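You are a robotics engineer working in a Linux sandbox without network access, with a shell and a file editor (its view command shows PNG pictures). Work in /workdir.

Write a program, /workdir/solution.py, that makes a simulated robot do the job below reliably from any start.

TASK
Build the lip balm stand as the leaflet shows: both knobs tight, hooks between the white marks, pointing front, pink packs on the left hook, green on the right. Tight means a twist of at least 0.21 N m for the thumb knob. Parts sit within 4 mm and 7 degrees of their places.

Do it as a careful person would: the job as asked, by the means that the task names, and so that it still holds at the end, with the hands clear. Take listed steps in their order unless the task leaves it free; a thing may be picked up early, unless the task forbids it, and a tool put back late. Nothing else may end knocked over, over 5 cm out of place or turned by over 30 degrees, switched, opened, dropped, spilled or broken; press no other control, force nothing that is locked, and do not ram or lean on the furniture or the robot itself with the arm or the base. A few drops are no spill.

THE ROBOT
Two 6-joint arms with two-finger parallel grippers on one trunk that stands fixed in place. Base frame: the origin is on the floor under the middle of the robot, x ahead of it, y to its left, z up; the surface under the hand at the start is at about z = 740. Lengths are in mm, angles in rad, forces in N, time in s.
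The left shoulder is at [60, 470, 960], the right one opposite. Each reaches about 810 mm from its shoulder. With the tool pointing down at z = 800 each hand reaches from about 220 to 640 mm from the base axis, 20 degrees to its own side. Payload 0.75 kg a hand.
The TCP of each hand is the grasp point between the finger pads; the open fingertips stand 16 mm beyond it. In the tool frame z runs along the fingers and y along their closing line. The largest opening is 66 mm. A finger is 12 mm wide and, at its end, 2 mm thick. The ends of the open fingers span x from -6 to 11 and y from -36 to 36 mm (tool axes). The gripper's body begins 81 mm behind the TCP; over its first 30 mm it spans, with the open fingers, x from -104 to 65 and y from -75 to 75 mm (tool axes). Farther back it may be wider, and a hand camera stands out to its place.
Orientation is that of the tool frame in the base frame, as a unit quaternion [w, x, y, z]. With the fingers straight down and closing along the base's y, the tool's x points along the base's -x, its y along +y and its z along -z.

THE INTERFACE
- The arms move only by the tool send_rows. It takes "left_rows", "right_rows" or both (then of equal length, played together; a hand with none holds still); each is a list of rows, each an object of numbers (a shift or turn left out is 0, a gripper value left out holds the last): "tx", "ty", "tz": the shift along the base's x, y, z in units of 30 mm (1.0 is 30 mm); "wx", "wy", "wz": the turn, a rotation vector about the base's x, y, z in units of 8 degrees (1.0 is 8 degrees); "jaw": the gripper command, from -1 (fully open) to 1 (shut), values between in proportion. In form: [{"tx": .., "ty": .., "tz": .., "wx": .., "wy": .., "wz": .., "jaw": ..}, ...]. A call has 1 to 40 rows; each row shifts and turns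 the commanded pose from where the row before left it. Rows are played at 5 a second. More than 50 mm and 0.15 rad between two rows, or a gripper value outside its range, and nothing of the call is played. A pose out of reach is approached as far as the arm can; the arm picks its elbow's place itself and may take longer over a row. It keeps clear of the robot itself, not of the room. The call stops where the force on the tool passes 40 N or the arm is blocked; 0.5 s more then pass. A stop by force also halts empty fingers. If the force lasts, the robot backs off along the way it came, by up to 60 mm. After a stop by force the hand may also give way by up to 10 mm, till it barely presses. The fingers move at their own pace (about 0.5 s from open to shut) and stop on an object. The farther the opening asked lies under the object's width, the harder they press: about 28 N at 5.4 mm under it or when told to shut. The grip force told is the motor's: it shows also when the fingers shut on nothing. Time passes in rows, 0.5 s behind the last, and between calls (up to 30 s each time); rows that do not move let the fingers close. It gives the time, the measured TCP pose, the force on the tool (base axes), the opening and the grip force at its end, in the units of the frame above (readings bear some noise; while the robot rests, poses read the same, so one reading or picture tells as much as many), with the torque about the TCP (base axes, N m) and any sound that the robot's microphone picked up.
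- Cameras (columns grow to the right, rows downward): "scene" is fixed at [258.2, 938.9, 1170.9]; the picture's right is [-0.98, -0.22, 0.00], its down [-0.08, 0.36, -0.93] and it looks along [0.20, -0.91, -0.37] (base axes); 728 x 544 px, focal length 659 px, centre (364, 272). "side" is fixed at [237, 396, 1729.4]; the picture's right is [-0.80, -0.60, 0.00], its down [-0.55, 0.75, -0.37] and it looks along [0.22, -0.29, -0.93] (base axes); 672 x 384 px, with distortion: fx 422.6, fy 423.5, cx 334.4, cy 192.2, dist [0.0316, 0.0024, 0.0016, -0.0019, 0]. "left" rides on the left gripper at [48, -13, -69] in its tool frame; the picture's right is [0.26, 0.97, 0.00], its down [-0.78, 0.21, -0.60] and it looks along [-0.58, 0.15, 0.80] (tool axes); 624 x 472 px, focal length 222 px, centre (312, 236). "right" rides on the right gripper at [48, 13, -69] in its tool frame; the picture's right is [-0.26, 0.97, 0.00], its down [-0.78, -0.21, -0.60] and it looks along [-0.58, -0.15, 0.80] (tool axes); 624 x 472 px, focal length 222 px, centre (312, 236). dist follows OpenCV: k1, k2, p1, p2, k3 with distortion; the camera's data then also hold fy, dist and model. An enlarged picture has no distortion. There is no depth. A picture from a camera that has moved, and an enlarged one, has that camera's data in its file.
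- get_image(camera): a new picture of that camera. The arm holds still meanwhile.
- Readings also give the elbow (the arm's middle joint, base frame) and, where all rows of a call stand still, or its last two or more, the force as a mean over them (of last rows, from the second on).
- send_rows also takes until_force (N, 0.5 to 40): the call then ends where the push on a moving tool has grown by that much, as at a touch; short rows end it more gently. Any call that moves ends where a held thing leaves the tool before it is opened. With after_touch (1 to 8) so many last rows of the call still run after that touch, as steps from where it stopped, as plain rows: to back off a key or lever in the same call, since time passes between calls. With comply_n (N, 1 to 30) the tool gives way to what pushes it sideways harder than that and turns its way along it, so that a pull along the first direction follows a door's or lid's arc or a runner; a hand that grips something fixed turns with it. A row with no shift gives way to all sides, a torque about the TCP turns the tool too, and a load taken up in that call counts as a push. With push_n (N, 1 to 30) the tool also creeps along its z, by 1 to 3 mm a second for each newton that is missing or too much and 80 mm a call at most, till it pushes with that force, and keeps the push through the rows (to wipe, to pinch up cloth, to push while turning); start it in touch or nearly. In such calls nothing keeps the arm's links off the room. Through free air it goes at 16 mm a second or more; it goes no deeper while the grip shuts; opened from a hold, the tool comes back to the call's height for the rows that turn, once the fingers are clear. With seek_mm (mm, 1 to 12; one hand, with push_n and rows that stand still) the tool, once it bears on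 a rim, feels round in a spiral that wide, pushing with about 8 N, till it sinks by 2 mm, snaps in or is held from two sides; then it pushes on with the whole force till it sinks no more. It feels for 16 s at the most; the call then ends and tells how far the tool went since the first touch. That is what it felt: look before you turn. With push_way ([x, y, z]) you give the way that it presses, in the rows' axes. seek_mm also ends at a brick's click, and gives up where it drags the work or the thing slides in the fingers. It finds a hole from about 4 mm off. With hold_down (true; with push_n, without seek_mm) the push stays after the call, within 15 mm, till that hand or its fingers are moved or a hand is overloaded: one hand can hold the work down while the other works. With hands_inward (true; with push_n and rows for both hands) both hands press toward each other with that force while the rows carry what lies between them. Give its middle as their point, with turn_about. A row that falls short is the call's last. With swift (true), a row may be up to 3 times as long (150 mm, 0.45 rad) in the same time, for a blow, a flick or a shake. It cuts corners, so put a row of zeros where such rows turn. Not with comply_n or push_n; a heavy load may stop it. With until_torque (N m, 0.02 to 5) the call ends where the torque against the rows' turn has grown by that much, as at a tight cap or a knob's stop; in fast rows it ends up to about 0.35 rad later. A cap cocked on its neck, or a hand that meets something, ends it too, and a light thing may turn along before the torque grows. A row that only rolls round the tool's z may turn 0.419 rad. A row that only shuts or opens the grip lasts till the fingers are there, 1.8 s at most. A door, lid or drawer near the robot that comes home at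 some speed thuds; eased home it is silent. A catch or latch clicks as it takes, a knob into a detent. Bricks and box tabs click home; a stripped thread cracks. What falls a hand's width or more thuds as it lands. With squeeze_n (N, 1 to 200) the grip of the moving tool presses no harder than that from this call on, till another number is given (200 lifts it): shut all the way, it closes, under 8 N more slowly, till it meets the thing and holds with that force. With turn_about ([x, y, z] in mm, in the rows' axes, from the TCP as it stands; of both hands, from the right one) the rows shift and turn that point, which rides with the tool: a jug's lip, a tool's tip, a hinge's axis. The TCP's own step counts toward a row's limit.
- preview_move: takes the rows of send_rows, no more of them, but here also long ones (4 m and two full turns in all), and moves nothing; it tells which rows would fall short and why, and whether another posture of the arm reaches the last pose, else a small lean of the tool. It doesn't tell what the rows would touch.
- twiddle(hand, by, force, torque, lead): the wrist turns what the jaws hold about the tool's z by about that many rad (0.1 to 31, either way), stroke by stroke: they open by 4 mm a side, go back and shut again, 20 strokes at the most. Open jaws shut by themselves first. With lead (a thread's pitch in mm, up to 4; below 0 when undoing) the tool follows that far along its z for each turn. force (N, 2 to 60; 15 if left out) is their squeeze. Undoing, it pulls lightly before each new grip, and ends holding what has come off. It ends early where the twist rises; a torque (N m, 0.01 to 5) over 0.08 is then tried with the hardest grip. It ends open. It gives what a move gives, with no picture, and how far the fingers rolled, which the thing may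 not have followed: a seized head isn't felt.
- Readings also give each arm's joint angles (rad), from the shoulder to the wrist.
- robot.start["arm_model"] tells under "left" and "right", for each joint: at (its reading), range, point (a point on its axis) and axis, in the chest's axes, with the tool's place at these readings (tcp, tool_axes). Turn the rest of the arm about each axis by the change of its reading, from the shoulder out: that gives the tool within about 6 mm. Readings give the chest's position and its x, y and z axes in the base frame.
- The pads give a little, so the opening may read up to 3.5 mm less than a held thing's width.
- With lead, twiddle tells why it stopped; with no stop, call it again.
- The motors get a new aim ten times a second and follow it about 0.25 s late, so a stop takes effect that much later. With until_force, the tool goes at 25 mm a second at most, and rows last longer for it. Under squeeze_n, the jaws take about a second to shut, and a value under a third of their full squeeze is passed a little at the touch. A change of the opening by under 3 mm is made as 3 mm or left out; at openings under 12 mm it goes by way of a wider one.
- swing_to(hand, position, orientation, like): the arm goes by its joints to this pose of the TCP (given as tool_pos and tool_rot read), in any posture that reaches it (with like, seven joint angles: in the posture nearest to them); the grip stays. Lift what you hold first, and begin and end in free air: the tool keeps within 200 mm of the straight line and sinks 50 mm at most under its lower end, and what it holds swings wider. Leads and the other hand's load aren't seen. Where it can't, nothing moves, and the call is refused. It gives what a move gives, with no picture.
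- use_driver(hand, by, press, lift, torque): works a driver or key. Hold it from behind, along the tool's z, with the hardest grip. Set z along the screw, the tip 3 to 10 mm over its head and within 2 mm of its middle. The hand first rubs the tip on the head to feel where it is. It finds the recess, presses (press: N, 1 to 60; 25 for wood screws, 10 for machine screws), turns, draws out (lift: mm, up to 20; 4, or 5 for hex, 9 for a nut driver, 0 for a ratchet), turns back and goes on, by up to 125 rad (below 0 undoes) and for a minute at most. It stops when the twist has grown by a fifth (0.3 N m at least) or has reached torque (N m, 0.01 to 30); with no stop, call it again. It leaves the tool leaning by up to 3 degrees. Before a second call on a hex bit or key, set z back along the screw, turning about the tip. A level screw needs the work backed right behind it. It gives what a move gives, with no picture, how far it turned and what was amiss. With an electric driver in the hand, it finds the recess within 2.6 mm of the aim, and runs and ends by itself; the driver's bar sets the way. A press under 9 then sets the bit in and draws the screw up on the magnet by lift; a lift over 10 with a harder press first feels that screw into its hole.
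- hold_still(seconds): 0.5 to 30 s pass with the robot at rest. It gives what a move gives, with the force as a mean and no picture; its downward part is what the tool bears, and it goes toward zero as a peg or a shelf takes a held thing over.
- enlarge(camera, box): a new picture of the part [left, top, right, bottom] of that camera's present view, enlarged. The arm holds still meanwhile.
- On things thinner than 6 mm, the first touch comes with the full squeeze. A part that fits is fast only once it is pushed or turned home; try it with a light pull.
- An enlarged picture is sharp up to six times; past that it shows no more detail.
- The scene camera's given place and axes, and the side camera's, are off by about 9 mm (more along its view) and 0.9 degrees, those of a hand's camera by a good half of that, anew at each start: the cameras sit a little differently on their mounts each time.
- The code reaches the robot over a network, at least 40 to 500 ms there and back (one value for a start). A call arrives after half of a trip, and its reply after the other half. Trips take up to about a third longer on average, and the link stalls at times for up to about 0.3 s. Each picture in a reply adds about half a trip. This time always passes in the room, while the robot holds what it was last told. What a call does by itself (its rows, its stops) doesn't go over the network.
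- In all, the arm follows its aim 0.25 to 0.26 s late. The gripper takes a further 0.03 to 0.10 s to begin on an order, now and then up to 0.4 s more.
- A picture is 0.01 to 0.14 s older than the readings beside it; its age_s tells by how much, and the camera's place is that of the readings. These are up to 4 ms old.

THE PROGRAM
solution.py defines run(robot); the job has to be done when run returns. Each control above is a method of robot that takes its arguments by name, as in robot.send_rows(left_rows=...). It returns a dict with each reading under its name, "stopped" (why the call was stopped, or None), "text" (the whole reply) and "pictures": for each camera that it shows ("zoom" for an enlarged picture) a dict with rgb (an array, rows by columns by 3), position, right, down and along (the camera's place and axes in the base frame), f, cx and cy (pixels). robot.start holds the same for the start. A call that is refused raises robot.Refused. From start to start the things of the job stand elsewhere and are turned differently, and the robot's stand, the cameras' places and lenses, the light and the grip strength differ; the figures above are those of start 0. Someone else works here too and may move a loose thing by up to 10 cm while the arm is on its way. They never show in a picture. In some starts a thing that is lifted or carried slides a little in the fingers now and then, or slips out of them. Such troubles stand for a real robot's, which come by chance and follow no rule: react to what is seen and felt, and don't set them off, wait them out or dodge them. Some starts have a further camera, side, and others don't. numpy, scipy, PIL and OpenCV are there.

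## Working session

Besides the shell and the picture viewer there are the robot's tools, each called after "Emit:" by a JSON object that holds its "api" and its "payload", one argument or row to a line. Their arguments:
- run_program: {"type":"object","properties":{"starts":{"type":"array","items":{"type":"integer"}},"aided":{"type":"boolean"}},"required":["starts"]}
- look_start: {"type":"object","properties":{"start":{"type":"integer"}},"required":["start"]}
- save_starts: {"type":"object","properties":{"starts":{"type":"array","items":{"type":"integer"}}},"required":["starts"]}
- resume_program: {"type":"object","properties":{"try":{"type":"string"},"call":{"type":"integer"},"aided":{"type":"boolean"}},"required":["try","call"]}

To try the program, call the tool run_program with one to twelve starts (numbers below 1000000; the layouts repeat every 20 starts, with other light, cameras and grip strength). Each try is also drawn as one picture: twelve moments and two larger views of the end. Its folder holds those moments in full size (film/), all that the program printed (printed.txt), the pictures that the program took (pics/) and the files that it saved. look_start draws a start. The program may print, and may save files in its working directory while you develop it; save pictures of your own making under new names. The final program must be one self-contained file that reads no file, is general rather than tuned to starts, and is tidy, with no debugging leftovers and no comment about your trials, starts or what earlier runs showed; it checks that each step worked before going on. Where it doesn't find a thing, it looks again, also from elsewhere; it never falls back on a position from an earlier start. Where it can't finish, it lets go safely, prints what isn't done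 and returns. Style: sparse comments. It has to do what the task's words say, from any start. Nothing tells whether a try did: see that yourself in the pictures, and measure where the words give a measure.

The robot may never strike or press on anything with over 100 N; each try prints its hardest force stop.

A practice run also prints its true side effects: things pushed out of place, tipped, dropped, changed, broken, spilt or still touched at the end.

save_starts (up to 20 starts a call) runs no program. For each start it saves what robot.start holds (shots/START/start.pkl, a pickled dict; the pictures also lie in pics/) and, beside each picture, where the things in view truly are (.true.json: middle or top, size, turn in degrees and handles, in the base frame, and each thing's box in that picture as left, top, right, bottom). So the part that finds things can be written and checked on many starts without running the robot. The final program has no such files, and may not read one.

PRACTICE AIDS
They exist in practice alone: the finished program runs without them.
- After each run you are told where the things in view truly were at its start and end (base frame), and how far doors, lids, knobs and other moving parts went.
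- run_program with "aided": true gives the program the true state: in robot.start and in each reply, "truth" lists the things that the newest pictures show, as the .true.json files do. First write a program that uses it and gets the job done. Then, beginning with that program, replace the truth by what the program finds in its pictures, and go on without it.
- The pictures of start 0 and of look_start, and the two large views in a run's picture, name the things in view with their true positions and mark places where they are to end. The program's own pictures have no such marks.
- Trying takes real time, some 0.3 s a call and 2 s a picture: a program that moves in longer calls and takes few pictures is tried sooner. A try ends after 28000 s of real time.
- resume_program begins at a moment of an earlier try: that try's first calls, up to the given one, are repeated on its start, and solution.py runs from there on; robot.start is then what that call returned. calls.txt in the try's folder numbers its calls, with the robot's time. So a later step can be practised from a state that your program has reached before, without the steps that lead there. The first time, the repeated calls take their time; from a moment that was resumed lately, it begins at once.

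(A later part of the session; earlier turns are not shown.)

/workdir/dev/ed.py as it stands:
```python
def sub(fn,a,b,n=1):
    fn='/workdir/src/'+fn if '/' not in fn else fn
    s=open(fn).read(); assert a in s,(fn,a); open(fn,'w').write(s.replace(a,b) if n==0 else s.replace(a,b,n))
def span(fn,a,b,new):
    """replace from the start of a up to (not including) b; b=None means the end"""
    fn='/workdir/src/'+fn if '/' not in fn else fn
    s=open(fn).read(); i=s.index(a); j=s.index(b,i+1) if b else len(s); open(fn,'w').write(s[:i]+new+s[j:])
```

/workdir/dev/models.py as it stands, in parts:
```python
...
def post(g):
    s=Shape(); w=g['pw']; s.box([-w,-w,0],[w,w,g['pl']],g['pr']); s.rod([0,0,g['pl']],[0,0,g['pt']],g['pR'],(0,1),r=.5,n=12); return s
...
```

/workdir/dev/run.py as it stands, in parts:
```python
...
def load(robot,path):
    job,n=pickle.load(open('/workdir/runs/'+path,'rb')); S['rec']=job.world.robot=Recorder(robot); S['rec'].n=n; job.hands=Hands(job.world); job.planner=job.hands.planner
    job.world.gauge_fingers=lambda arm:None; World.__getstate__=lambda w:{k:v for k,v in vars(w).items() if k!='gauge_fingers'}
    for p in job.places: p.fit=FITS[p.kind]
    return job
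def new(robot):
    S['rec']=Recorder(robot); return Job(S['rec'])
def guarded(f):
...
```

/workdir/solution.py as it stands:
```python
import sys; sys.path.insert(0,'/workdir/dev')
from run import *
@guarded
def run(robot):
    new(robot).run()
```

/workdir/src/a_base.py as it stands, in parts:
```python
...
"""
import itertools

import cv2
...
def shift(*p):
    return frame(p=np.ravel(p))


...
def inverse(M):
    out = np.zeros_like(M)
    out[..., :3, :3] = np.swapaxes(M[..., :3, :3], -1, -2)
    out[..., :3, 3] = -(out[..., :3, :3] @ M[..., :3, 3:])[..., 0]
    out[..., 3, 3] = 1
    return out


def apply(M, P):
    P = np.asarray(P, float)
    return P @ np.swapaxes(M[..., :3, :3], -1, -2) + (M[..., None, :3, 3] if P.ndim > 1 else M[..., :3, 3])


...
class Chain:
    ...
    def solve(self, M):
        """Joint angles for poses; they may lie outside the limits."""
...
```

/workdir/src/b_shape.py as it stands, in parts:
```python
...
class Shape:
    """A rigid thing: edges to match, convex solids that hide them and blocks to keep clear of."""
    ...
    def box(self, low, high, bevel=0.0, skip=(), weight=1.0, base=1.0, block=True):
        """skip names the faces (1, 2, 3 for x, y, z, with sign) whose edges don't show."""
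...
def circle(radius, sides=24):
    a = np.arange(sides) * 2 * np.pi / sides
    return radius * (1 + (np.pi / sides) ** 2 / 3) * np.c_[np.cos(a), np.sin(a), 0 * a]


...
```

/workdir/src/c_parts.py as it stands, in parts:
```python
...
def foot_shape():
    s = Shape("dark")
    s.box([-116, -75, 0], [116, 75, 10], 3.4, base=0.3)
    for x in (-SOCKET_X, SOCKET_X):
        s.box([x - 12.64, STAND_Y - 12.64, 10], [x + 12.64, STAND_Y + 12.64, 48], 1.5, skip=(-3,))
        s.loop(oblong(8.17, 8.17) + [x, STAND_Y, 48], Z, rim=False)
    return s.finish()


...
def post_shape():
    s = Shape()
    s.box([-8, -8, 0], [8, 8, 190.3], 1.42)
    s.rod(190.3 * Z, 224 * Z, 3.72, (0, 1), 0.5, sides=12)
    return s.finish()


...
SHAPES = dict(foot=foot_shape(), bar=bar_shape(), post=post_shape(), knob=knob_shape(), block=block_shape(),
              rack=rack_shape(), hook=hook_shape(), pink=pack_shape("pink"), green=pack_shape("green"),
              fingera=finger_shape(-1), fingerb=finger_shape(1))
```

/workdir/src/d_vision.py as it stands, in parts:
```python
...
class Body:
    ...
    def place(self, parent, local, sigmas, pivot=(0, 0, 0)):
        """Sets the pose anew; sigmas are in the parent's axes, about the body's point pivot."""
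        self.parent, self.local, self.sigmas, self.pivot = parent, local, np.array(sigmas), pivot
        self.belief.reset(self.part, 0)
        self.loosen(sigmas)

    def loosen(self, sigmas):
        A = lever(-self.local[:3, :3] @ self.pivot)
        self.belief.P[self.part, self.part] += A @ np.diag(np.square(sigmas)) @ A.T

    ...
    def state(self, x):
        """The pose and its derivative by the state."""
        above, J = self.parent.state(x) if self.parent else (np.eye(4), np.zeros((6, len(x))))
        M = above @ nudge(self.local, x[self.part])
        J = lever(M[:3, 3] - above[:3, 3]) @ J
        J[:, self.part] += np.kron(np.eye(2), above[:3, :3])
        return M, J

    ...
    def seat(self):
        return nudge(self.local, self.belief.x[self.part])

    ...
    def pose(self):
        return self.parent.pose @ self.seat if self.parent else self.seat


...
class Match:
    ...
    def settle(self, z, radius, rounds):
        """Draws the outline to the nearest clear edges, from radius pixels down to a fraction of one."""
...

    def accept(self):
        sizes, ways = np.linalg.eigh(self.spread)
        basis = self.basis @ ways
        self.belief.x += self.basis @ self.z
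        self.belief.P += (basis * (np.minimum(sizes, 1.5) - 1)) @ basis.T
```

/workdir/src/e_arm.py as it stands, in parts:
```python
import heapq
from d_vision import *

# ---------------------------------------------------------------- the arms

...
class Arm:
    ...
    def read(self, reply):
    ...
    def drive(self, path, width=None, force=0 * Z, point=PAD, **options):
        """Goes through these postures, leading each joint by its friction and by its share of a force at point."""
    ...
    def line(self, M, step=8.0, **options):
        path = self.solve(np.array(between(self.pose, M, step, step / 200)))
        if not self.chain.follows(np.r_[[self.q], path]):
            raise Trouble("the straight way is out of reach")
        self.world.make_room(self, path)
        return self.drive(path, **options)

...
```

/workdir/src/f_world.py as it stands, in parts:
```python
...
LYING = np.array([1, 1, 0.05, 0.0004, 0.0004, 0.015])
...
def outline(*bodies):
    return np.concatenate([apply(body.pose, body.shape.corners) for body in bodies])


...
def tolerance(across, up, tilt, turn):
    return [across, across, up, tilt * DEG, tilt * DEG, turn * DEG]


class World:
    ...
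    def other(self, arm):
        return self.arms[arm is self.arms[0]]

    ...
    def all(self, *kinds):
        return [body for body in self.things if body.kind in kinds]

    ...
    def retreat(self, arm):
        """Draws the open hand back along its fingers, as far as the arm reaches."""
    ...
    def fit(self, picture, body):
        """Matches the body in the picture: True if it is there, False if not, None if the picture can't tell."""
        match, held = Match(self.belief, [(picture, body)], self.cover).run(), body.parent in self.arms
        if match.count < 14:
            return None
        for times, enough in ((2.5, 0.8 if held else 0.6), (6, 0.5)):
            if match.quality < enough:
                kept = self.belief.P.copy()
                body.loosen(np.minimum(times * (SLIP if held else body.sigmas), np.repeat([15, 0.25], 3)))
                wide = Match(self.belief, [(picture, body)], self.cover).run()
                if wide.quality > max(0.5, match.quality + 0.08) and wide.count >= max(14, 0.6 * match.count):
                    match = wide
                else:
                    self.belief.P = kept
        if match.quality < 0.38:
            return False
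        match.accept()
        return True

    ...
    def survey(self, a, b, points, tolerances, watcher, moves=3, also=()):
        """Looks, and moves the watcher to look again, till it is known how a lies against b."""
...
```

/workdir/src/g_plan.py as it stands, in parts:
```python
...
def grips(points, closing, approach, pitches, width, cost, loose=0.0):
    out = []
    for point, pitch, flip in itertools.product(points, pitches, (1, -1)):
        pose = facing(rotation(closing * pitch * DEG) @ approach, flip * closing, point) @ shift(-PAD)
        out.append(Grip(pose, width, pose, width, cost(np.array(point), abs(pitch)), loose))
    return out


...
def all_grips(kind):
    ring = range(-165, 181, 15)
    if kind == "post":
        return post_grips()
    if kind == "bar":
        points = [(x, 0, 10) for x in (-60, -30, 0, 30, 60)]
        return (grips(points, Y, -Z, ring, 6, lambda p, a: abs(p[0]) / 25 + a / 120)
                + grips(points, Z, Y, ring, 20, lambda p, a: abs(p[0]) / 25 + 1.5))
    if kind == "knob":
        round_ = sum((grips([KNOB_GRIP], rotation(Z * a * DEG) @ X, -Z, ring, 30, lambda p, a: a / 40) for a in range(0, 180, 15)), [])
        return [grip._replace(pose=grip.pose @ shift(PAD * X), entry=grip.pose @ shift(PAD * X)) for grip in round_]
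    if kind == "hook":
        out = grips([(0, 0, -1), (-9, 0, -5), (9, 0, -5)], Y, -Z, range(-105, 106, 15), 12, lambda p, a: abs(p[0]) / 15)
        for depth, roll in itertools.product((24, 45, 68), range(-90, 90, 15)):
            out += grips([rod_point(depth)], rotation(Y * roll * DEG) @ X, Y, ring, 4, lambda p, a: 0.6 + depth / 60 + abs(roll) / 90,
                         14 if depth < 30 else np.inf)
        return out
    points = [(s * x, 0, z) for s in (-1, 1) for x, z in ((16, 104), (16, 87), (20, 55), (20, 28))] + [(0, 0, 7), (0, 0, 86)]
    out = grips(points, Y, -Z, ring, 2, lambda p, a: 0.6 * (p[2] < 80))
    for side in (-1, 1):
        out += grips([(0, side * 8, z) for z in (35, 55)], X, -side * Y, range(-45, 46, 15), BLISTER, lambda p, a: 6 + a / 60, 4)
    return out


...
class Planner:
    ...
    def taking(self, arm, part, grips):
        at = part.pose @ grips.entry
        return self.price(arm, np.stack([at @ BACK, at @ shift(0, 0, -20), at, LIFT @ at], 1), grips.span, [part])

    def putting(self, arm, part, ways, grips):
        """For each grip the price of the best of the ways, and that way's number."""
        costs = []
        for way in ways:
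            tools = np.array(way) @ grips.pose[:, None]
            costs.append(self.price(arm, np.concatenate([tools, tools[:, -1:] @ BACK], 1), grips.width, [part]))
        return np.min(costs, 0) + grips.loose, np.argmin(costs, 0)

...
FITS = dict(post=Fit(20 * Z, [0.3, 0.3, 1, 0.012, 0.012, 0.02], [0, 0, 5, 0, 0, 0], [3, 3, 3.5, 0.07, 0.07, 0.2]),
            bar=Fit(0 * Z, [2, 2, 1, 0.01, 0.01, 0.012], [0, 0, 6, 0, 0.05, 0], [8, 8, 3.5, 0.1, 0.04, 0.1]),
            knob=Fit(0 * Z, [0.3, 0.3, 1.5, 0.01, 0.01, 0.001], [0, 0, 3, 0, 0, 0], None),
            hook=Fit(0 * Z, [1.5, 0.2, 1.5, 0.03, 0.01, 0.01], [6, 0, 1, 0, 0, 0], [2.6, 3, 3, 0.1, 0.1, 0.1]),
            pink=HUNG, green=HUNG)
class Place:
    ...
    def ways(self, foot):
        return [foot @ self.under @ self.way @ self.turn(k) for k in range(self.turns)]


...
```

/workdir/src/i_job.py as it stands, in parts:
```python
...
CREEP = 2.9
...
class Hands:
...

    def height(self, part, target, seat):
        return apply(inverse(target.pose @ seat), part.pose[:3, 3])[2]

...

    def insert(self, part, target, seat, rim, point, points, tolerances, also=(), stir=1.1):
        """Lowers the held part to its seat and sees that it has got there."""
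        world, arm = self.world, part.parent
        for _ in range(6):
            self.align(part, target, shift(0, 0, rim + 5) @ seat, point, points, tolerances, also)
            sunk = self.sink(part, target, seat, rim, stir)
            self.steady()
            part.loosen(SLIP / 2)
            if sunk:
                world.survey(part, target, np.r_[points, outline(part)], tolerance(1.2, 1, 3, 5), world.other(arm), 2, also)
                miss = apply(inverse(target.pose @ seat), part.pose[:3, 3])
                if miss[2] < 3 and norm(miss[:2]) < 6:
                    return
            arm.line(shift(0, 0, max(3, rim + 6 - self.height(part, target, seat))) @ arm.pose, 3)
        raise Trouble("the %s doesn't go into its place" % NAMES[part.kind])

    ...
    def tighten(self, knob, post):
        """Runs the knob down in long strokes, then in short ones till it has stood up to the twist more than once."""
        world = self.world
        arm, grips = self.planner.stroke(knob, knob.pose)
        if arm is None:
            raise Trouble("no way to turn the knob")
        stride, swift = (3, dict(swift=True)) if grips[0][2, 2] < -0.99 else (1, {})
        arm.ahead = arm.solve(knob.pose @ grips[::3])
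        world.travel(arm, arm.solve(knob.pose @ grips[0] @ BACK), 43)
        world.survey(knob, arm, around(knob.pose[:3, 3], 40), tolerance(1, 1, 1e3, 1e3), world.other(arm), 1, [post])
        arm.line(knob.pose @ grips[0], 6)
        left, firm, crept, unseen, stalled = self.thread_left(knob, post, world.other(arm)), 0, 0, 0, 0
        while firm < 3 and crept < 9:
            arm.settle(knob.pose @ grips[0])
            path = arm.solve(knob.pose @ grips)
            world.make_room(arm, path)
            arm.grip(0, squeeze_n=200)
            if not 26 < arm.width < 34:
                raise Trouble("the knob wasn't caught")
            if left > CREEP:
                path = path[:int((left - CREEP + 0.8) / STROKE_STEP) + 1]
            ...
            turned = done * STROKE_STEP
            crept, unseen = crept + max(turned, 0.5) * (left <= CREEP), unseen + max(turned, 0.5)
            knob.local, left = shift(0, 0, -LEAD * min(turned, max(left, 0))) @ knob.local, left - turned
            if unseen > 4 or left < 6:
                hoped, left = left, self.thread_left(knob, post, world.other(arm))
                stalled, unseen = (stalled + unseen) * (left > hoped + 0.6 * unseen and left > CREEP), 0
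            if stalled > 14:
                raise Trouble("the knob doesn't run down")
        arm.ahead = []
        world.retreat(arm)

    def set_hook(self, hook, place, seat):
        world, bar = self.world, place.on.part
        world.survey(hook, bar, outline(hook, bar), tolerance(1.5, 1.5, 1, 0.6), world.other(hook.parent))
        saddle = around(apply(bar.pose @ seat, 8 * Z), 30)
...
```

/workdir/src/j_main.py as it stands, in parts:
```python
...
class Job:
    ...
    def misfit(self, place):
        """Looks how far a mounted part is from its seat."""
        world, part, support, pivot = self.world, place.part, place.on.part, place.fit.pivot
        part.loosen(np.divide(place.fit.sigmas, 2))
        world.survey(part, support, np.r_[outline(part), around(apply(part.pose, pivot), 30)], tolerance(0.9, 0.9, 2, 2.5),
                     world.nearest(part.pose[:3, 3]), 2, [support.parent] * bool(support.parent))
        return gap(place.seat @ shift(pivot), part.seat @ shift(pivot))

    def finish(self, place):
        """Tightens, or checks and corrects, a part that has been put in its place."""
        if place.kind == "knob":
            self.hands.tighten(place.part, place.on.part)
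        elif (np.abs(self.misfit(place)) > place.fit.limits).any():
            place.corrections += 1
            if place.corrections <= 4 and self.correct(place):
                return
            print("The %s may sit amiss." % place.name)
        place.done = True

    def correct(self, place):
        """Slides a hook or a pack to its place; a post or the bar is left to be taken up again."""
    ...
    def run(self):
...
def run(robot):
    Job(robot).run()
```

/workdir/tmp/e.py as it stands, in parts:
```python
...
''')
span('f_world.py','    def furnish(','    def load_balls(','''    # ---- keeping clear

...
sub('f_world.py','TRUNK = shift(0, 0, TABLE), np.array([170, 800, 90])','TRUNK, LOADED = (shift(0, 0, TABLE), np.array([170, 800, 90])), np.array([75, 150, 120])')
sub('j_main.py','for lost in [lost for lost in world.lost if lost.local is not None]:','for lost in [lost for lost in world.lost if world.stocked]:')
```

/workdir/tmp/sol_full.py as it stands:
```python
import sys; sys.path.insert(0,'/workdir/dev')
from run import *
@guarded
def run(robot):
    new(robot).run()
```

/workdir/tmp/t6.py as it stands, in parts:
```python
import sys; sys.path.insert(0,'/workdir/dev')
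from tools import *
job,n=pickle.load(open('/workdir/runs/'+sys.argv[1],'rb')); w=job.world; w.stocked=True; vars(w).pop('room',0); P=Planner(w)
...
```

```bash
cd /workdir; cp -r src tmp/src_bak3; cat > tmp/e1.py <<'EOF'
import sys; sys.path.insert(0,'/workdir/dev')
from ed import *
# 1. widening
sub('d_vision.py','''    def accept(self):
''','''    def apart(self, other):
        """How far, in mm, this match's outline lies from that of another match in the same picture."""
        m, x = self.marks[0], other.belief.x + other.basis @ other.z
        pixel = m.picture.pixel(apply(inverse(m.picture.camera.state(x)[0]) @ m.body.state(x)[0], m.points))
        return np.percentile(np.abs(((pixel - m.pixel) * m.normal).sum(1)) / m.scale, 95)

    def accept(self):
''')
sub('f_world.py','''                if wide.quality > max(0.5, match.quality + 0.08) and wide.count >= max(14, 0.6 * match.count):
''','''                better = wide.quality > max(0.5, match.quality + 0.08) and wide.count >= max(14, 0.6 * match.count)
                if better and (match.quality < 0.4 or wide.apart(match) > 1.2):
''')
sub('c_parts.py','''    s = Shape()
    s.box([-8, -8, 0]''','''    s = Shape(rough=0.2)
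    s.box([-8, -8, 0]''')
sub('c_parts.py','''    s = Shape("dark")
    s.box([-116''','''    s = Shape("dark", 0.18)
    s.box([-116''')
# 2. pecks
span('i_job.py','    def height(self, part','    def insert(','''    def offset(self, part, target, seat):
        return apply(inverse(target.pose @ seat), part.pose[:3, 3])

    def sink(self, part, target, seat, rim, stir):
        """Lowers the held part past a rim that lies this high over its seat; where it catches, it stirs and comes anew."""
        arm, aim = part.parent, np.zeros(3)

        def tool(offset):
            return target.pose @ seat @ shift(offset) @ inverse(part.seat)

        for peck in range(3):
            if peck:
                arm.line(tool(aim + (rim + 4) * Z), 3)
                arm.settle(tool(aim + (rim + 4) * Z), part.seat[:3, 3], 0.7, 2)
            arm.line(tool(aim + (rim - 6) * Z), 2)
            landed = self.offset(part, target, seat)
            if landed[2] > rim - 3.5:
                ring = [tool(aim + point + (rim - 3) * Z) for point in circle(1.5 * stir, 8)] + [tool(aim + (rim - 6) * Z)]
                arm.drive(arm.solve(np.array(ring)), force=-4 * Z, point=part.seat[:3, 3])
            if self.offset(part, target, seat)[2] < rim - 3.5:
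                return arm.line(tool(-2 * Z), 3)
            aim = (aim - 0.6 * landed + self.world.random.normal(0, 0.4 * stir, 3)) * [1, 1, 0]
        return False

''')
sub('i_job.py','''                miss = apply(inverse(target.pose @ seat), part.pose[:3, 3])
''','''                miss = self.offset(part, target, seat)
''')
sub('i_job.py','self.height(part, target, seat))) @ arm.pose','self.offset(part, target, seat)[2])) @ arm.pose')
# 3. hook grips
sub('g_plan.py','''grips([(0, 0, -1), (-9, 0, -5), (9, 0, -5)], Y, -Z, range(-105, 106, 15), 12, lambda p, a: abs(p[0]) / 15)''',
 '''grips(list(itertools.product((-9, -5, 0, 5, 9), [0], (1, -2, -5))), Y, -Z, range(-105, 106, 15), 12,
                    lambda p, a: abs(p[0]) / 15 + (p[2] + 5) / 8)''')
sub('g_plan.py','14 if depth < 30','3 if depth < 30')
# 4. tightening
sub('i_job.py','''        """Runs the knob down in long strokes, then in short ones till it has stood up to the twist more than once."""''',
 '''        """Runs the knob down in long strokes, then in short ones; True once it has stood up to the twist more than once."""''')
sub('i_job.py','while firm < 3 and crept < 9:','while firm < 3 and crept < 12:')
sub('i_job.py','''        arm.ahead = []
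        world.retreat(arm)
''','''        arm.ahead = []
        world.retreat(arm)
        post.parent.loosen(3 * LYING)
        world.survey(post.parent, arm, outline(post.parent), tolerance(2, 2, 2, 1), world.other(arm), 1)
        return firm >= 2 and left < CREEP
''')
span('j_main.py','''        if place.kind == "knob":
            self.hands.tighten''','''            place.corrections += 1''','''        if place.kind == "knob":
            good = self.hands.tighten(place.part, place.on.part)
        else:
            good = (np.abs(self.misfit(place)) <= place.fit.limits).all()
        if not good:
''')
sub('j_main.py','if place.corrections <= 4 and self.correct(place):','if place.corrections <= 4 and (place.kind == "knob" or self.correct(place)):')
sub('/workdir/dev/run.py',"""    for p in job.places: p.fit=FITS[p.kind]
""","""    for p in job.places: p.fit=FITS[p.kind]
    w=job.world; w.stocked=True; vars(w).pop('room',0); job.finder.leads=[]
    for b in w.things+w.lost: b.shape=SHAPES[b.kind]
""")
EOF
python3 tmp/e1.py; cat tmp/t6.py; export OMP_NUM_THREADS=1; python3 tmp/t6.py 028_start0/ck_5.pkl 2>&1 | tail -20
```

```text
import sys; sys.path.insert(0,'/workdir/dev')
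from tools import *
job,n=pickle.load(open('/workdir/runs/'+sys.argv[1],'rb')); w=job.world; w.stocked=True; vars(w).pop('room',0); P=Planner(w)
for pl in job.steps[3]+job.steps[4]:
    g=P.grips[pl.kind]
    for arm in w.arms:
        c=P.putting(arm,None,pl.ways(job.base.part.pose),g)[0]; k=np.argsort(c)[:4]
        print(pl.name,arm.hand,[(round(c[j],1),apply(g.pose[j],PAD).round().tolist(),g.pose[j][:3,2].round(1).tolist()) for j in k[:3] if np.isfinite(c[j])],(c<5).sum())
left hook left [(np.float64(3.5), [0.0, -24.0, -9.0], [-0.2, 0.5, -0.8]), (np.float64(3.5), [0.0, -24.0, -9.0], [-0.4, 0.9, -0.2]), (np.float64(3.5), [0.0, -24.0, -9.0], [-0.4, 0.9, -0.4])] 94
left hook right [] 0
right hook left [] 0
right hook right [] 0
rear pink pack left [(np.float64(0.7), [-16.0, 0.0, 104.0], [-0.5, 0.0, -0.9]), (np.float64(0.7), [-16.0, 0.0, 104.0], [-0.3, 0.0, -1.0]), (np.float64(0.8), [16.0, 0.0, 104.0], [-0.3, 0.0, -1.0])] 8
rear pink pack right [] 0
rear green pack left [(np.float64(5.7), [0.0, -8.0, 55.0], [0.0, 1.0, 0.0])] 0
rear green pack right [] 0
```

```bash
cd /workdir; export OMP_NUM_THREADS=1; cat > tmp/t7.py <<'EOF'
import sys; sys.path.insert(0,'/workdir/dev')
from tools import *
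job,n=pickle.load(open('/workdir/runs/'+sys.argv[1],'rb')); w=job.world; w.stocked=True; vars(w).pop('room',0); P=Planner(w)
g=P.grips['hook']; k=g.width==12
print(job.base.part.pose[:3,3].round(), k.sum(), sorted(set(map(tuple,apply(g.pose[k],PAD).round().astype(int).tolist()))))
for pl in job.steps[3]:
    for arm in w.arms:
        c=P.putting(arm,None,pl.ways(job.base.part.pose),g)[0]; 
        print(pl.name,arm.hand,np.isfinite(c[k]).sum(),c[k].min().round(1),np.isfinite(c[~k]).sum(),c[~k].min().round(1))
for part in w.all('hook'):
    for arm in w.arms:
        c=P.taking(arm,part,g); print('take',arm.hand,np.isfinite(c[k]).sum(),c[k].min().round(1),np.isfinite(c[~k]).sum())
EOF
for s in 0 3 5; do python3 tmp/t7.py 028_start$s/ck_5.pkl; done; python3 tmp/t7.py 028_start0/ck_6.pkl
```

```text
[511. 189. 740.] 194 [(-9, 0, -5), (-9, 0, -2), (-9, 0, 1), (-5, 0, -2), (-5, 0, 1), (0, 0, 1), (5, 0, -2), (5, 0, 1), (9, 0, -5), (9, 0, -2), (9, 0, 1)]
left hook left 0 inf 102 3.5
left hook right 0 inf 0 inf
right hook left 0 inf 0 inf
right hook right 0 inf 0 inf
take left 0 inf 0
take right 0 inf 18
take left 0 inf 0
take right 0 inf 53
[469. 100. 740.] 194 [(-9, 0, -5), (-9, 0, -2), (-9, 0, 1), (-5, 0, -2), (-5, 0, 1), (0, 0, 1), (5, 0, -2), (5, 0, 1), (9, 0, -5), (9, 0, -2), (9, 0, 1)]
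left hook left 36 0.6 139 3.4
left hook right 0 inf 21 3.8
right hook left 18 0.9 114 3.4
right hook right 0 inf 72 3.5
take left 0 inf 0
take right 37 1.4 38
take left 0 inf 0
take right 68 0.9 90
[538. 145. 740.] 194 [(-9, 0, -5), (-9, 0, -2), (-9, 0, 1), (-5, 0, -2), (-5, 0, 1), (0, 0, 1), (5, 0, -2), (5, 0, 1), (9, 0, -5), (9, 0, -2), (9, 0, 1)]
left hook left 17 1.2 138 3.4
left hook right 0 inf 0 inf
right hook left 4 2.4 114 3.4
right hook right 0 inf 18 3.9
take left 0 inf 0
take right 14 2.0 21
take left 0 inf 0
take right 60 0.9 72
[451. 152. 740.] 194 [(-9, 0, -5), (-9, 0, -2), (-9, 0, 1), (-5, 0, -2), (-5, 0, 1), (0, 0, 1), (5, 0, -2), (5, 0, 1), (9, 0, -5), (9, 0, -2), (9, 0, 1)]
left hook left 62 1.3 81 4.0
left hook right 0 inf 3 5.2
right hook left 34 0.7 124 3.4
right hook right 0 inf 31 3.5
take left 0 inf 0
take right 0 inf 21
take left 59 0.5 495
take right 0 inf 22
```

```bash
cd /workdir; cat > dev/build.py <<'EOF'
"""concatenates src/*.py into the one-file program; usage: build.py [out]"""
import glob,re,sys,ast
parts=[]
for fn in sorted(glob.glob('/workdir/src/[a-z]_*.py')):
    s=open(fn).read()
    if parts: s=re.sub(r'^(from [a-z]_\w+ import \*|import heapq|from collections import namedtuple)\n','',s,flags=re.M)
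    parts.append(s.strip('\n'))
s='\n\n\n'.join(parts)+'\n'
s=s.replace('import itertools\n','import heapq\nimport itertools\nfrom collections import namedtuple\n',1)
ast.parse(s); out=sys.argv[1] if len(sys.argv)>1 else '/workdir/solution.py'
open(out,'w').write(s); print(out,s.count('\n'),'lines; longest',max(map(len,s.split('\n'))))
EOF
python3 dev/build.py tmp/final.py; python3 -m pyflakes tmp/final.py 2>&1 | head; cp tmp/sol_full.py solution.py
```

```text
tmp/final.py 2436 lines; longest 155
python3.13: No module named pyflakes
```

Emit:
{"api": "run_program", "payload": {
  "starts": [2,1,4,7,9,10,11,14],
  "aided": true
}}

```text
start 2: the program ran to its end; ended at 1274 s after 787 calls; force stops 0; side effects: none; picture: runs/030_start2/film.png
truly, at the start (base frame, mm): stand foot middle [543.0, 202.0, 764.0], turned -96.0 degrees; square post middle [525.0, 368.0, 748.0], turned -92.0 degrees; square post middle [518.0, 431.0, 748.0], turned -100.0 degrees; cross bar middle [375.0, 187.0, 750.0], turned 62.0 degrees; display hook middle [552.0, -26.0, 787.0], turned -98.0 degrees; lip balm pack middle [355.0, 2.0, 801.0], turned -98.0 degrees; lip balm pack middle [407.0, -90.0, 801.0], turned -98.0 degrees; display hook middle [540.0, -109.0, 787.0], turned -98.0 degrees; lip balm pack middle [343.0, -81.0, 801.0], turned -98.0 degrees; lip balm pack middle [419.0, -7.0, 801.0], turned -98.0 degrees; thumb knob middle [307.0, 337.0, 750.0], turned -135.0 degrees; thumb knob middle [372.0, 366.0, 750.0], turned 81.0 degrees; parts block middle [470.0, -57.0, 768.0], turned -98.0 degrees; lotion pump middle [398.0, 534.0, 815.0], turned 0.0 degrees; lotion pump middle [473.0, 534.0, 815.0], turned 0.0 degrees; lotion pump middle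 [548.0, 534.0, 815.0], turned 0.0 degrees
truly, at the end (base frame, mm): stand foot middle [543.0, 202.0, 764.0], turned -96.0 degrees; square post middle [525.0, 368.0, 748.0], turned -92.0 degrees; square post middle [518.0, 431.0, 748.0], turned -100.0 degrees; cross bar middle [375.0, 187.0, 750.0], turned 62.0 degrees; display hook middle [552.0, -26.0, 787.0], turned -98.0 degrees; lip balm pack middle [355.0, 2.0, 801.0], turned -98.0 degrees; lip balm pack middle [407.0, -90.0, 801.0], turned -98.0 degrees; display hook middle [540.0, -109.0, 787.0], turned -98.0 degrees; lip balm pack middle [343.0, -81.0, 801.0], turned -98.0 degrees; lip balm pack middle [419.0, -7.0, 801.0], turned -98.0 degrees; thumb knob middle [307.0, 337.0, 750.0], turned -135.0 degrees; thumb knob middle [372.0, 366.0, 750.0], turned 81.0 degrees; lotion pump middle [398.0, 534.0, 815.0], turned 0.0 degrees; lotion pump middle [473.0, 534.0, 815.0], turned 0.0 degrees; teal t-shirt middle [475.0, -429.0, 763.0], its own corners (two of the hem, then the upper outer ends) [[398.0, -478.0, 742.0], [484.0, -509.0, 755.0], [557.0, -492.0, 751.0], [407.0, -346.0, 741.0]], the middle of its top edge [586.0, -423.0, 754.0], 24% lying open; lotion pump middle [548.0, 534.0, 815.0], turned 0.0 degrees
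Trying again: the hook can't be found
Trying again: the pink pack can't be found
Trying again: the pink pack can't be found
Trying again: the pink pack can't be found
Trying again: the pink pack can't be found
Trying again: the pink pack can't be found
Trying again: the pink pack can't be found
Trying again: the pink pack can't be found
Not done: left post, right post, cross bar, left knob, right knob, left hook, right hook, rear pink pack, rear green pack, front pink pack, front green pack

start 1: the program ran to its end; ended at 77 s after 43 calls; force stops 0; side effects: none; picture: runs/030_start1/film.png
truly, at the start (base frame, mm): stand foot middle [520.0, 158.0, 764.0], turned 9.0 degrees; square post middle [517.0, 313.0, 748.0], turned -86.0 degrees; square post middle [512.0, 410.0, 748.0], turned -80.0 degrees; cross bar middle [357.0, 138.0, 750.0], turned -89.0 degrees; display hook middle [528.0, -57.0, 787.0], turned -71.0 degrees; lip balm pack middle [340.0, -123.0, 801.0], turned -71.0 degrees; lip balm pack middle [430.0, -181.0, 801.0], turned -71.0 degrees; display hook middle [556.0, -137.0, 787.0], turned -71.0 degrees; lip balm pack middle [368.0, -203.0, 801.0], turned -71.0 degrees; lip balm pack middle [402.0, -102.0, 801.0], turned -71.0 degrees; thumb knob middle [332.0, 334.0, 750.0], turned 84.0 degrees; thumb knob middle [322.0, 393.0, 750.0], turned 113.0 degrees; parts block middle [469.0, -123.0, 768.0], turned -71.0 degrees; lotion pump middle [398.0, 484.0, 815.0], turned 0.0 degrees; lotion pump middle [473.0, 484.0, 815.0], turned 0.0 degrees; lotion pump middle [548.0, 484.0, 815.0], turned 0.0 degrees
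truly, at the end (base frame, mm): stand foot middle [520.0, 158.0, 764.0], turned 9.0 degrees; square post middle [517.0, 313.0, 748.0], turned -86.0 degrees; square post middle [512.0, 410.0, 748.0], turned -80.0 degrees; cross bar middle [357.0, 138.0, 750.0], turned -89.0 degrees; display hook middle [528.0, -57.0, 787.0], turned -71.0 degrees; lip balm pack middle [340.0, -123.0, 801.0], turned -71.0 degrees; lip balm pack middle [430.0, -181.0, 801.0], turned -71.0 degrees; display hook middle [556.0, -137.0, 787.0], turned -71.0 degrees; lip balm pack middle [368.0, -203.0, 801.0], turned -71.0 degrees; lip balm pack middle [402.0, -102.0, 801.0], turned -71.0 degrees; thumb knob middle [332.0, 334.0, 750.0], turned 84.0 degrees; thumb knob middle [322.0, 393.0, 750.0], turned 113.0 degrees; lotion pump middle [398.0, 484.0, 815.0], turned 0.0 degrees; lotion pump middle [473.0, 484.0, 815.0], turned 0.0 degrees; lotion pump middle [548.0, 484.0, 815.0], turned 0.0 degrees; pump rack middle [473.0, 490.0, 785.0], turned -90.0 degrees
Trying again: no way to handle the post
Trying again: no way to handle the post
Trying again: no way to handle the post
Trying again: no way to handle the post
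Trying again: no way to handle the post
Trying again: no way to handle the post
Trying again: no way to handle the post
Trying again: no way to handle the post
Not done: left post, right post, cross bar, left knob, right knob, left hook, right hook, rear pink pack, rear green pack, front pink pack, front green pack

start 4: the program ran to its end; ended at 307 s after 193 calls; force stops 0; side effects: none; picture: runs/030_start4/film.png
truly, at the start (base frame, mm): stand foot middle [510.0, 170.0, 764.0], turned 95.0 degrees; square post middle [520.0, 315.0, 748.0], turned -90.0 degrees; square post middle [491.0, 412.0, 748.0], turned -88.0 degrees; cross bar middle [323.0, 33.0, 750.0], turned -100.0 degrees; display hook middle [634.0, -105.0, 787.0], turned -112.0 degrees; lip balm pack middle [449.0, -32.0, 801.0], turned -112.0 degrees; lip balm pack middle [478.0, -134.0, 801.0], turned -112.0 degrees; display hook middle [603.0, -183.0, 787.0], turned -112.0 degrees; lip balm pack middle [418.0, -110.0, 801.0], turned -112.0 degrees; lip balm pack middle [510.0, -56.0, 801.0], turned -112.0 degrees; thumb knob middle [315.0, 268.0, 750.0], turned 70.0 degrees; thumb knob middle [325.0, 346.0, 750.0], turned 85.0 degrees; parts block middle [547.0, -116.0, 768.0], turned -112.0 degrees
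truly, at the end (base frame, mm): stand foot middle [510.0, 170.0, 764.0], turned 95.0 degrees; square post middle [488.0, 69.0, 864.0], turned -175.0 degrees; square post middle [491.0, 412.0, 748.0], turned -87.0 degrees; cross bar middle [323.0, 33.0, 750.0], turned -100.0 degrees; display hook middle [634.0, -105.0, 787.0], turned -112.0 degrees; lip balm pack middle [449.0, -32.0, 801.0], turned -112.0 degrees; lip balm pack middle [478.0, -134.0, 801.0], turned -112.0 degrees; display hook middle [603.0, -183.0, 787.0], turned -112.0 degrees; lip balm pack middle [418.0, -110.0, 801.0], turned -112.0 degrees; lip balm pack middle [510.0, -56.0, 801.0], turned -112.0 degrees; thumb knob middle [315.0, 268.0, 750.0], turned 70.0 degrees; thumb knob middle [325.0, 346.0, 750.0], turned 85.0 degrees; lotion pump middle [398.0, 484.0, 815.0], turned 0.0 degrees; lotion pump middle [473.0, 484.0, 815.0], turned 0.0 degrees; lotion pump middle [548.0, 484.0, 815.0], turned 0.0 degrees; pump rack middle [473.0, 490.0, 785.0], turned -90.0 degrees
Trying again: the post wasn't caught
Trying again: the post wasn't caught
Trying again: the post wasn't caught
Trying again: the post wasn't caught
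Trying again: the post wasn't caught
Trying again: the post wasn't caught
Trying again: the post wasn't caught
Trying again: the post wasn't caught
Not done: right post, cross bar, left knob, right knob, left hook, right hook, rear pink pack, rear green pack, front pink pack, front green pack

start 7: the program ran to its end; ended at 1562 s after 1022 calls; force stops 0; side effects: none; picture: runs/030_start7/film.png
truly, at the start (base frame, mm): stand foot middle [548.0, 169.0, 764.0], turned -92.0 degrees; square post middle [520.0, 315.0, 748.0], turned -90.0 degrees; square post middle [495.0, 390.0, 748.0], turned -96.0 degrees; cross bar middle [350.0, 153.0, 750.0], turned -58.0 degrees; display hook middle [556.0, -22.0, 787.0], turned -94.0 degrees; lip balm pack middle [358.0, -10.0, 801.0], turned -94.0 degrees; lip balm pack middle [418.0, -98.0, 801.0], turned -94.0 degrees; display hook middle [551.0, -106.0, 787.0], turned -94.0 degrees; lip balm pack middle [353.0, -94.0, 801.0], turned -94.0 degrees; lip balm pack middle [423.0, -14.0, 801.0], turned -94.0 degrees; thumb knob middle [337.0, 292.0, 750.0], turned 111.0 degrees; thumb knob middle [317.0, 417.0, 750.0], turned 104.0 degrees; lotion pump middle [398.0, 484.0, 815.0], turned 0.0 degrees; lotion pump middle [473.0, 484.0, 815.0], turned 0.0 degrees; lotion pump middle [548.0, 484.0, 815.0], turned 0.0 degrees; pump rack middle [473.0, 490.0, 785.0], turned -90.0 degrees
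truly, at the end (base frame, mm): stand foot middle [555.0, 161.0, 764.0], turned -86.0 degrees; square post middle [578.0, 261.0, 864.0], turned -87.0 degrees; square post middle [591.0, 66.0, 864.0], turned -88.0 degrees; cross bar middle [584.0, 163.0, 952.0], turned -86.0 degrees; display hook middle [538.0, 202.0, 953.0], turned -86.0 degrees; lip balm pack middle [553.0, 203.0, 904.0], turned -86.0 degrees; lip balm pack middle [524.0, 201.0, 905.0], turned -86.0 degrees; display hook middle [544.0, 118.0, 953.0], turned -86.0 degrees; lip balm pack middle [559.0, 119.0, 904.0], turned -86.0 degrees; lip balm pack middle [528.0, 117.0, 905.0], turned -86.0 degrees; thumb knob middle [577.0, 261.0, 972.0], turned -41.0 degrees; thumb knob middle [590.0, 65.0, 972.0], turned -32.0 degrees; lotion pump middle [398.0, 484.0, 815.0], turned 0.0 degrees; lotion pump middle [473.0, 484.0, 815.0], turned 0.0 degrees; lotion pump middle [548.0, 484.0, 815.0], turned 0.0 degrees; pump rack middle [473.0, 490.0, 785.0], turned -90.0 degrees
The stand is built.

start 9: the program ran to its end; ended at 1702 s after 929 calls; force stops 0; side effects: none; picture: runs/030_start9/film.png
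truly, at the start (base frame, mm): stand foot middle [479.0, 202.0, 764.0], turned 123.0 degrees; square post middle [525.0, 377.0, 748.0], turned -90.0 degrees; square post middle [488.0, 416.0, 748.0], turned -92.0 degrees; cross bar middle [296.0, 205.0, 750.0], turned 84.0 degrees; display hook middle [508.0, -20.0, 787.0], turned -85.0 degrees; lip balm pack middle [310.0, -35.0, 801.0], turned -85.0 degrees; lip balm pack middle [381.0, -114.0, 801.0], turned -85.0 degrees; display hook middle [515.0, -103.0, 787.0], turned -85.0 degrees; lip balm pack middle [317.0, -119.0, 801.0], turned -85.0 degrees; lip balm pack middle [375.0, -30.0, 801.0], turned -85.0 degrees; thumb knob middle [318.0, 379.0, 750.0], turned 107.0 degrees; thumb knob middle [310.0, 469.0, 750.0], turned 10.0 degrees; parts block middle [435.0, -67.0, 768.0], turned -85.0 degrees; lotion pump middle [398.0, 534.0, 815.0], turned 0.0 degrees; lotion pump middle [473.0, 534.0, 815.0], turned 0.0 degrees; lotion pump middle [548.0, 534.0, 815.0], turned 0.0 degrees
truly, at the end (base frame, mm): stand foot middle [479.0, 202.0, 764.0], turned 123.0 degrees; square post middle [508.0, 104.0, 864.0], turned -148.0 degrees; square post middle [402.0, 269.0, 864.0], turned -58.0 degrees; cross bar middle [455.0, 187.0, 952.0], turned 123.0 degrees; display hook middle [469.0, 246.0, 953.0], turned 123.0 degrees; lip balm pack middle [528.0, 184.0, 905.0], turned 123.0 degrees; lip balm pack middle [501.0, 167.0, 904.0], turned 123.0 degrees; display hook middle [514.0, 175.0, 953.0], turned 123.0 degrees; lip balm pack middle [482.0, 254.0, 905.0], turned 124.0 degrees; lip balm pack middle [457.0, 239.0, 904.0], turned 122.0 degrees; thumb knob middle [402.0, 269.0, 972.0], turned 79.0 degrees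; thumb knob middle [508.0, 105.0, 972.0], turned -83.0 degrees; lotion pump middle [398.0, 534.0, 815.0], turned 0.0 degrees; lotion pump middle [473.0, 534.0, 815.0], turned 0.0 degrees; teal t-shirt middle [475.0, -429.0, 763.0], its own corners (two of the hem, then the upper outer ends) [[398.0, -478.0, 742.0], [484.0, -509.0, 755.0], [557.0, -492.0, 751.0], [407.0, -346.0, 741.0]], the middle of its top edge [586.0, -423.0, 754.0], 24% lying open; lotion pump middle [548.0, 534.0, 815.0], turned 0.0 degrees
Trying again: the green pack wasn't caught
Trying again: the green pack wasn't caught
Trying again: the pink pack wasn't caught
The stand is built.

start 10: the program ran to its end; ended at 332 s after 176 calls; force stops 0; side effects: none; picture: runs/030_start10/film.png
truly, at the start (base frame, mm): stand foot middle [578.0, 20.0, 764.0], turned 91.0 degrees; square post middle [569.0, 176.0, 748.0], turned -88.0 degrees; square post middle [570.0, 265.0, 748.0], turned -81.0 degrees; cross bar middle [405.0, 23.0, 750.0], turned -70.0 degrees; display hook middle [694.0, -224.0, 787.0], turned -94.0 degrees; lip balm pack middle [496.0, -211.0, 801.0], turned -94.0 degrees; lip balm pack middle [555.0, -299.0, 801.0], turned -94.0 degrees; display hook middle [689.0, -307.0, 787.0], turned -94.0 degrees; lip balm pack middle [490.0, -294.0, 801.0], turned -94.0 degrees; lip balm pack middle [561.0, -215.0, 801.0], turned -94.0 degrees; thumb knob middle [377.0, 161.0, 750.0], turned 92.0 degrees; thumb knob middle [419.0, 258.0, 750.0], turned 62.0 degrees; lotion pump middle [448.0, 334.0, 815.0], turned 0.0 degrees; parts block middle [615.0, -261.0, 768.0], turned -94.0 degrees; lotion pump middle [523.0, 334.0, 815.0], turned 0.0 degrees
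truly, at the end (base frame, mm): stand foot middle [526.0, 83.0, 764.0], turned 122.0 degrees; square post middle [449.0, 150.0, 864.0], turned -58.0 degrees; square post middle [570.0, 265.0, 748.0], turned -81.0 degrees; cross bar middle [405.0, 23.0, 750.0], turned -70.0 degrees; display hook middle [694.0, -224.0, 787.0], turned -94.0 degrees; lip balm pack middle [496.0, -211.0, 801.0], turned -94.0 degrees; lip balm pack middle [555.0, -299.0, 801.0], turned -94.0 degrees; display hook middle [689.0, -307.0, 787.0], turned -94.0 degrees; lip balm pack middle [490.0, -294.0, 801.0], turned -94.0 degrees; lip balm pack middle [561.0, -215.0, 801.0], turned -94.0 degrees; thumb knob middle [377.0, 161.0, 750.0], turned 92.0 degrees; thumb knob middle [419.0, 258.0, 750.0], turned 62.0 degrees; lotion pump middle [448.0, 334.0, 815.0], turned 0.0 degrees; lotion pump middle [523.0, 334.0, 815.0], turned 0.0 degrees; pump rack middle [523.0, 340.0, 785.0], turned -90.0 degrees; neck collar middle [458.0, 470.0, 746.0], turned -90.0 degrees
Trying again: no way to handle the post
Trying again: no way to handle the post
Trying again: no way to handle the post
Trying again: no way to handle the post
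Trying again: no way to handle the post
Trying again: no way to handle the post
Trying again: no way to handle the post
Trying again: no way to handle the post
Not done: left post, cross bar, left knob, right knob, left hook, right hook, rear pink pack, rear green pack, front pink pack, front green pack

start 11: the program ran to its end; ended at 121 s after 64 calls; force stops 0; side effects: none; picture: runs/030_start11/film.png
truly, at the start (base frame, mm): stand foot middle [569.0, 193.0, 764.0], turned -19.0 degrees; square post middle [558.0, 346.0, 748.0], turned -86.0 degrees; square post middle [566.0, 438.0, 748.0], turned -80.0 degrees; cross bar middle [370.0, 190.0, 750.0], turned -88.0 degrees; display hook middle [566.0, 14.0, 787.0], turned -79.0 degrees; lip balm pack middle [370.0, -22.0, 801.0], turned -79.0 degrees; lip balm pack middle [449.0, -93.0, 801.0], turned -79.0 degrees; display hook middle [581.0, -68.0, 787.0], turned -79.0 degrees; lip balm pack middle [386.0, -105.0, 801.0], turned -79.0 degrees; lip balm pack middle [434.0, -10.0, 801.0], turned -79.0 degrees; thumb knob middle [408.0, 335.0, 750.0], turned 95.0 degrees; thumb knob middle [399.0, 388.0, 750.0], turned 91.0 degrees; parts block middle [498.0, -41.0, 768.0], turned -79.0 degrees; lotion pump middle [448.0, 534.0, 815.0], turned 0.0 degrees; lotion pump middle [523.0, 534.0, 815.0], turned 0.0 degrees; lotion pump middle [598.0, 534.0, 815.0], turned 0.0 degrees
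truly, at the end (base frame, mm): stand foot middle [569.0, 193.0, 764.0], turned -19.0 degrees; square post middle [558.0, 346.0, 748.0], turned -86.0 degrees; square post middle [566.0, 438.0, 748.0], turned -80.0 degrees; cross bar middle [370.0, 190.0, 750.0], turned -88.0 degrees; display hook middle [566.0, 14.0, 787.0], turned -79.0 degrees; lip balm pack middle [370.0, -22.0, 801.0], turned -79.0 degrees; lip balm pack middle [449.0, -93.0, 801.0], turned -79.0 degrees; display hook middle [581.0, -68.0, 787.0], turned -79.0 degrees; lip balm pack middle [386.0, -105.0, 801.0], turned -79.0 degrees; lip balm pack middle [434.0, -10.0, 801.0], turned -79.0 degrees; thumb knob middle [408.0, 335.0, 750.0], turned 95.0 degrees; thumb knob middle [399.0, 388.0, 750.0], turned 91.0 degrees; lotion pump middle [448.0, 534.0, 815.0], turned 0.0 degrees; lotion pump middle [523.0, 534.0, 815.0], turned 0.0 degrees; teal t-shirt middle [525.0, -429.0, 763.0], its own corners (two of the hem, then the upper outer ends) [[448.0, -478.0, 742.0], [534.0, -509.0, 755.0], [607.0, -492.0, 751.0], [457.0, -346.0, 741.0]], the middle of its top edge [636.0, -423.0, 754.0], 24% lying open; pump rack middle [523.0, 540.0, 785.0], turned -90.0 degrees
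Trying again: no way to handle the post
Trying again: no way to handle the post
Trying again: no way to handle the post
Trying again: no way to handle the post
Trying again: no way to handle the post
Trying again: no way to handle the post
Trying again: no way to handle the post
Trying again: no way to handle the post
Not done: left post, right post, cross bar, left knob, right knob, left hook, right hook, rear pink pack, rear green pack, front pink pack, front green pack

start 14: the program ran to its end; ended at 1203 s after 871 calls; force stops 0; side effects: none; picture: runs/030_start14/film.png
truly, at the start (base frame, mm): stand foot middle [491.0, 103.0, 764.0], turned -84.0 degrees; square post middle [463.0, 277.0, 748.0], turned -91.0 degrees; square post middle [477.0, 346.0, 748.0], turned -104.0 degrees; cross bar middle [353.0, 131.0, 750.0], turned -97.0 degrees; display hook middle [531.0, -97.0, 787.0], turned -86.0 degrees; lip balm pack middle [332.0, -111.0, 801.0], turned -86.0 degrees; lip balm pack middle [403.0, -190.0, 801.0], turned -86.0 degrees; display hook middle [537.0, -181.0, 787.0], turned -86.0 degrees; lip balm pack middle [338.0, -195.0, 801.0], turned -86.0 degrees; lip balm pack middle [397.0, -107.0, 801.0], turned -86.0 degrees; thumb knob middle [291.0, 214.0, 750.0], turned 115.0 degrees; thumb knob middle [278.0, 294.0, 750.0], turned 74.0 degrees; parts block middle [457.0, -145.0, 768.0], turned -86.0 degrees; lotion pump middle [348.0, 434.0, 815.0], turned 0.0 degrees; lotion pump middle [423.0, 434.0, 815.0], turned 0.0 degrees; lotion pump middle [498.0, 434.0, 815.0], turned 0.0 degrees
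truly, at the end (base frame, mm): stand foot middle [491.0, 102.0, 764.0], turned -84.0 degrees; square post middle [530.0, 8.0, 864.0], turned -175.0 degrees; square post middle [510.0, 203.0, 864.0], turned -86.0 degrees; cross bar middle [521.0, 106.0, 952.0], turned -84.0 degrees; display hook middle [474.0, 143.0, 953.0], turned -84.0 degrees; lip balm pack middle [489.0, 144.0, 905.0], turned -84.0 degrees; lip balm pack middle [461.0, 142.0, 905.0], turned -84.0 degrees; display hook middle [482.0, 61.0, 953.0], turned -84.0 degrees; lip balm pack middle [466.0, 60.0, 905.0], turned -85.0 degrees; lip balm pack middle [496.0, 63.0, 905.0], turned -84.0 degrees; thumb knob middle [530.0, 8.0, 972.0], turned -6.0 degrees; thumb knob middle [510.0, 203.0, 972.0], turned -49.0 degrees; lotion pump middle [348.0, 434.0, 815.0], turned 0.0 degrees; lotion pump middle [423.0, 434.0, 815.0], turned 0.0 degrees; lotion pump middle [498.0, 434.0, 815.0], turned 0.0 degrees; pump rack middle [423.0, 440.0, 785.0], turned -90.0 degrees
The stand is built.
```

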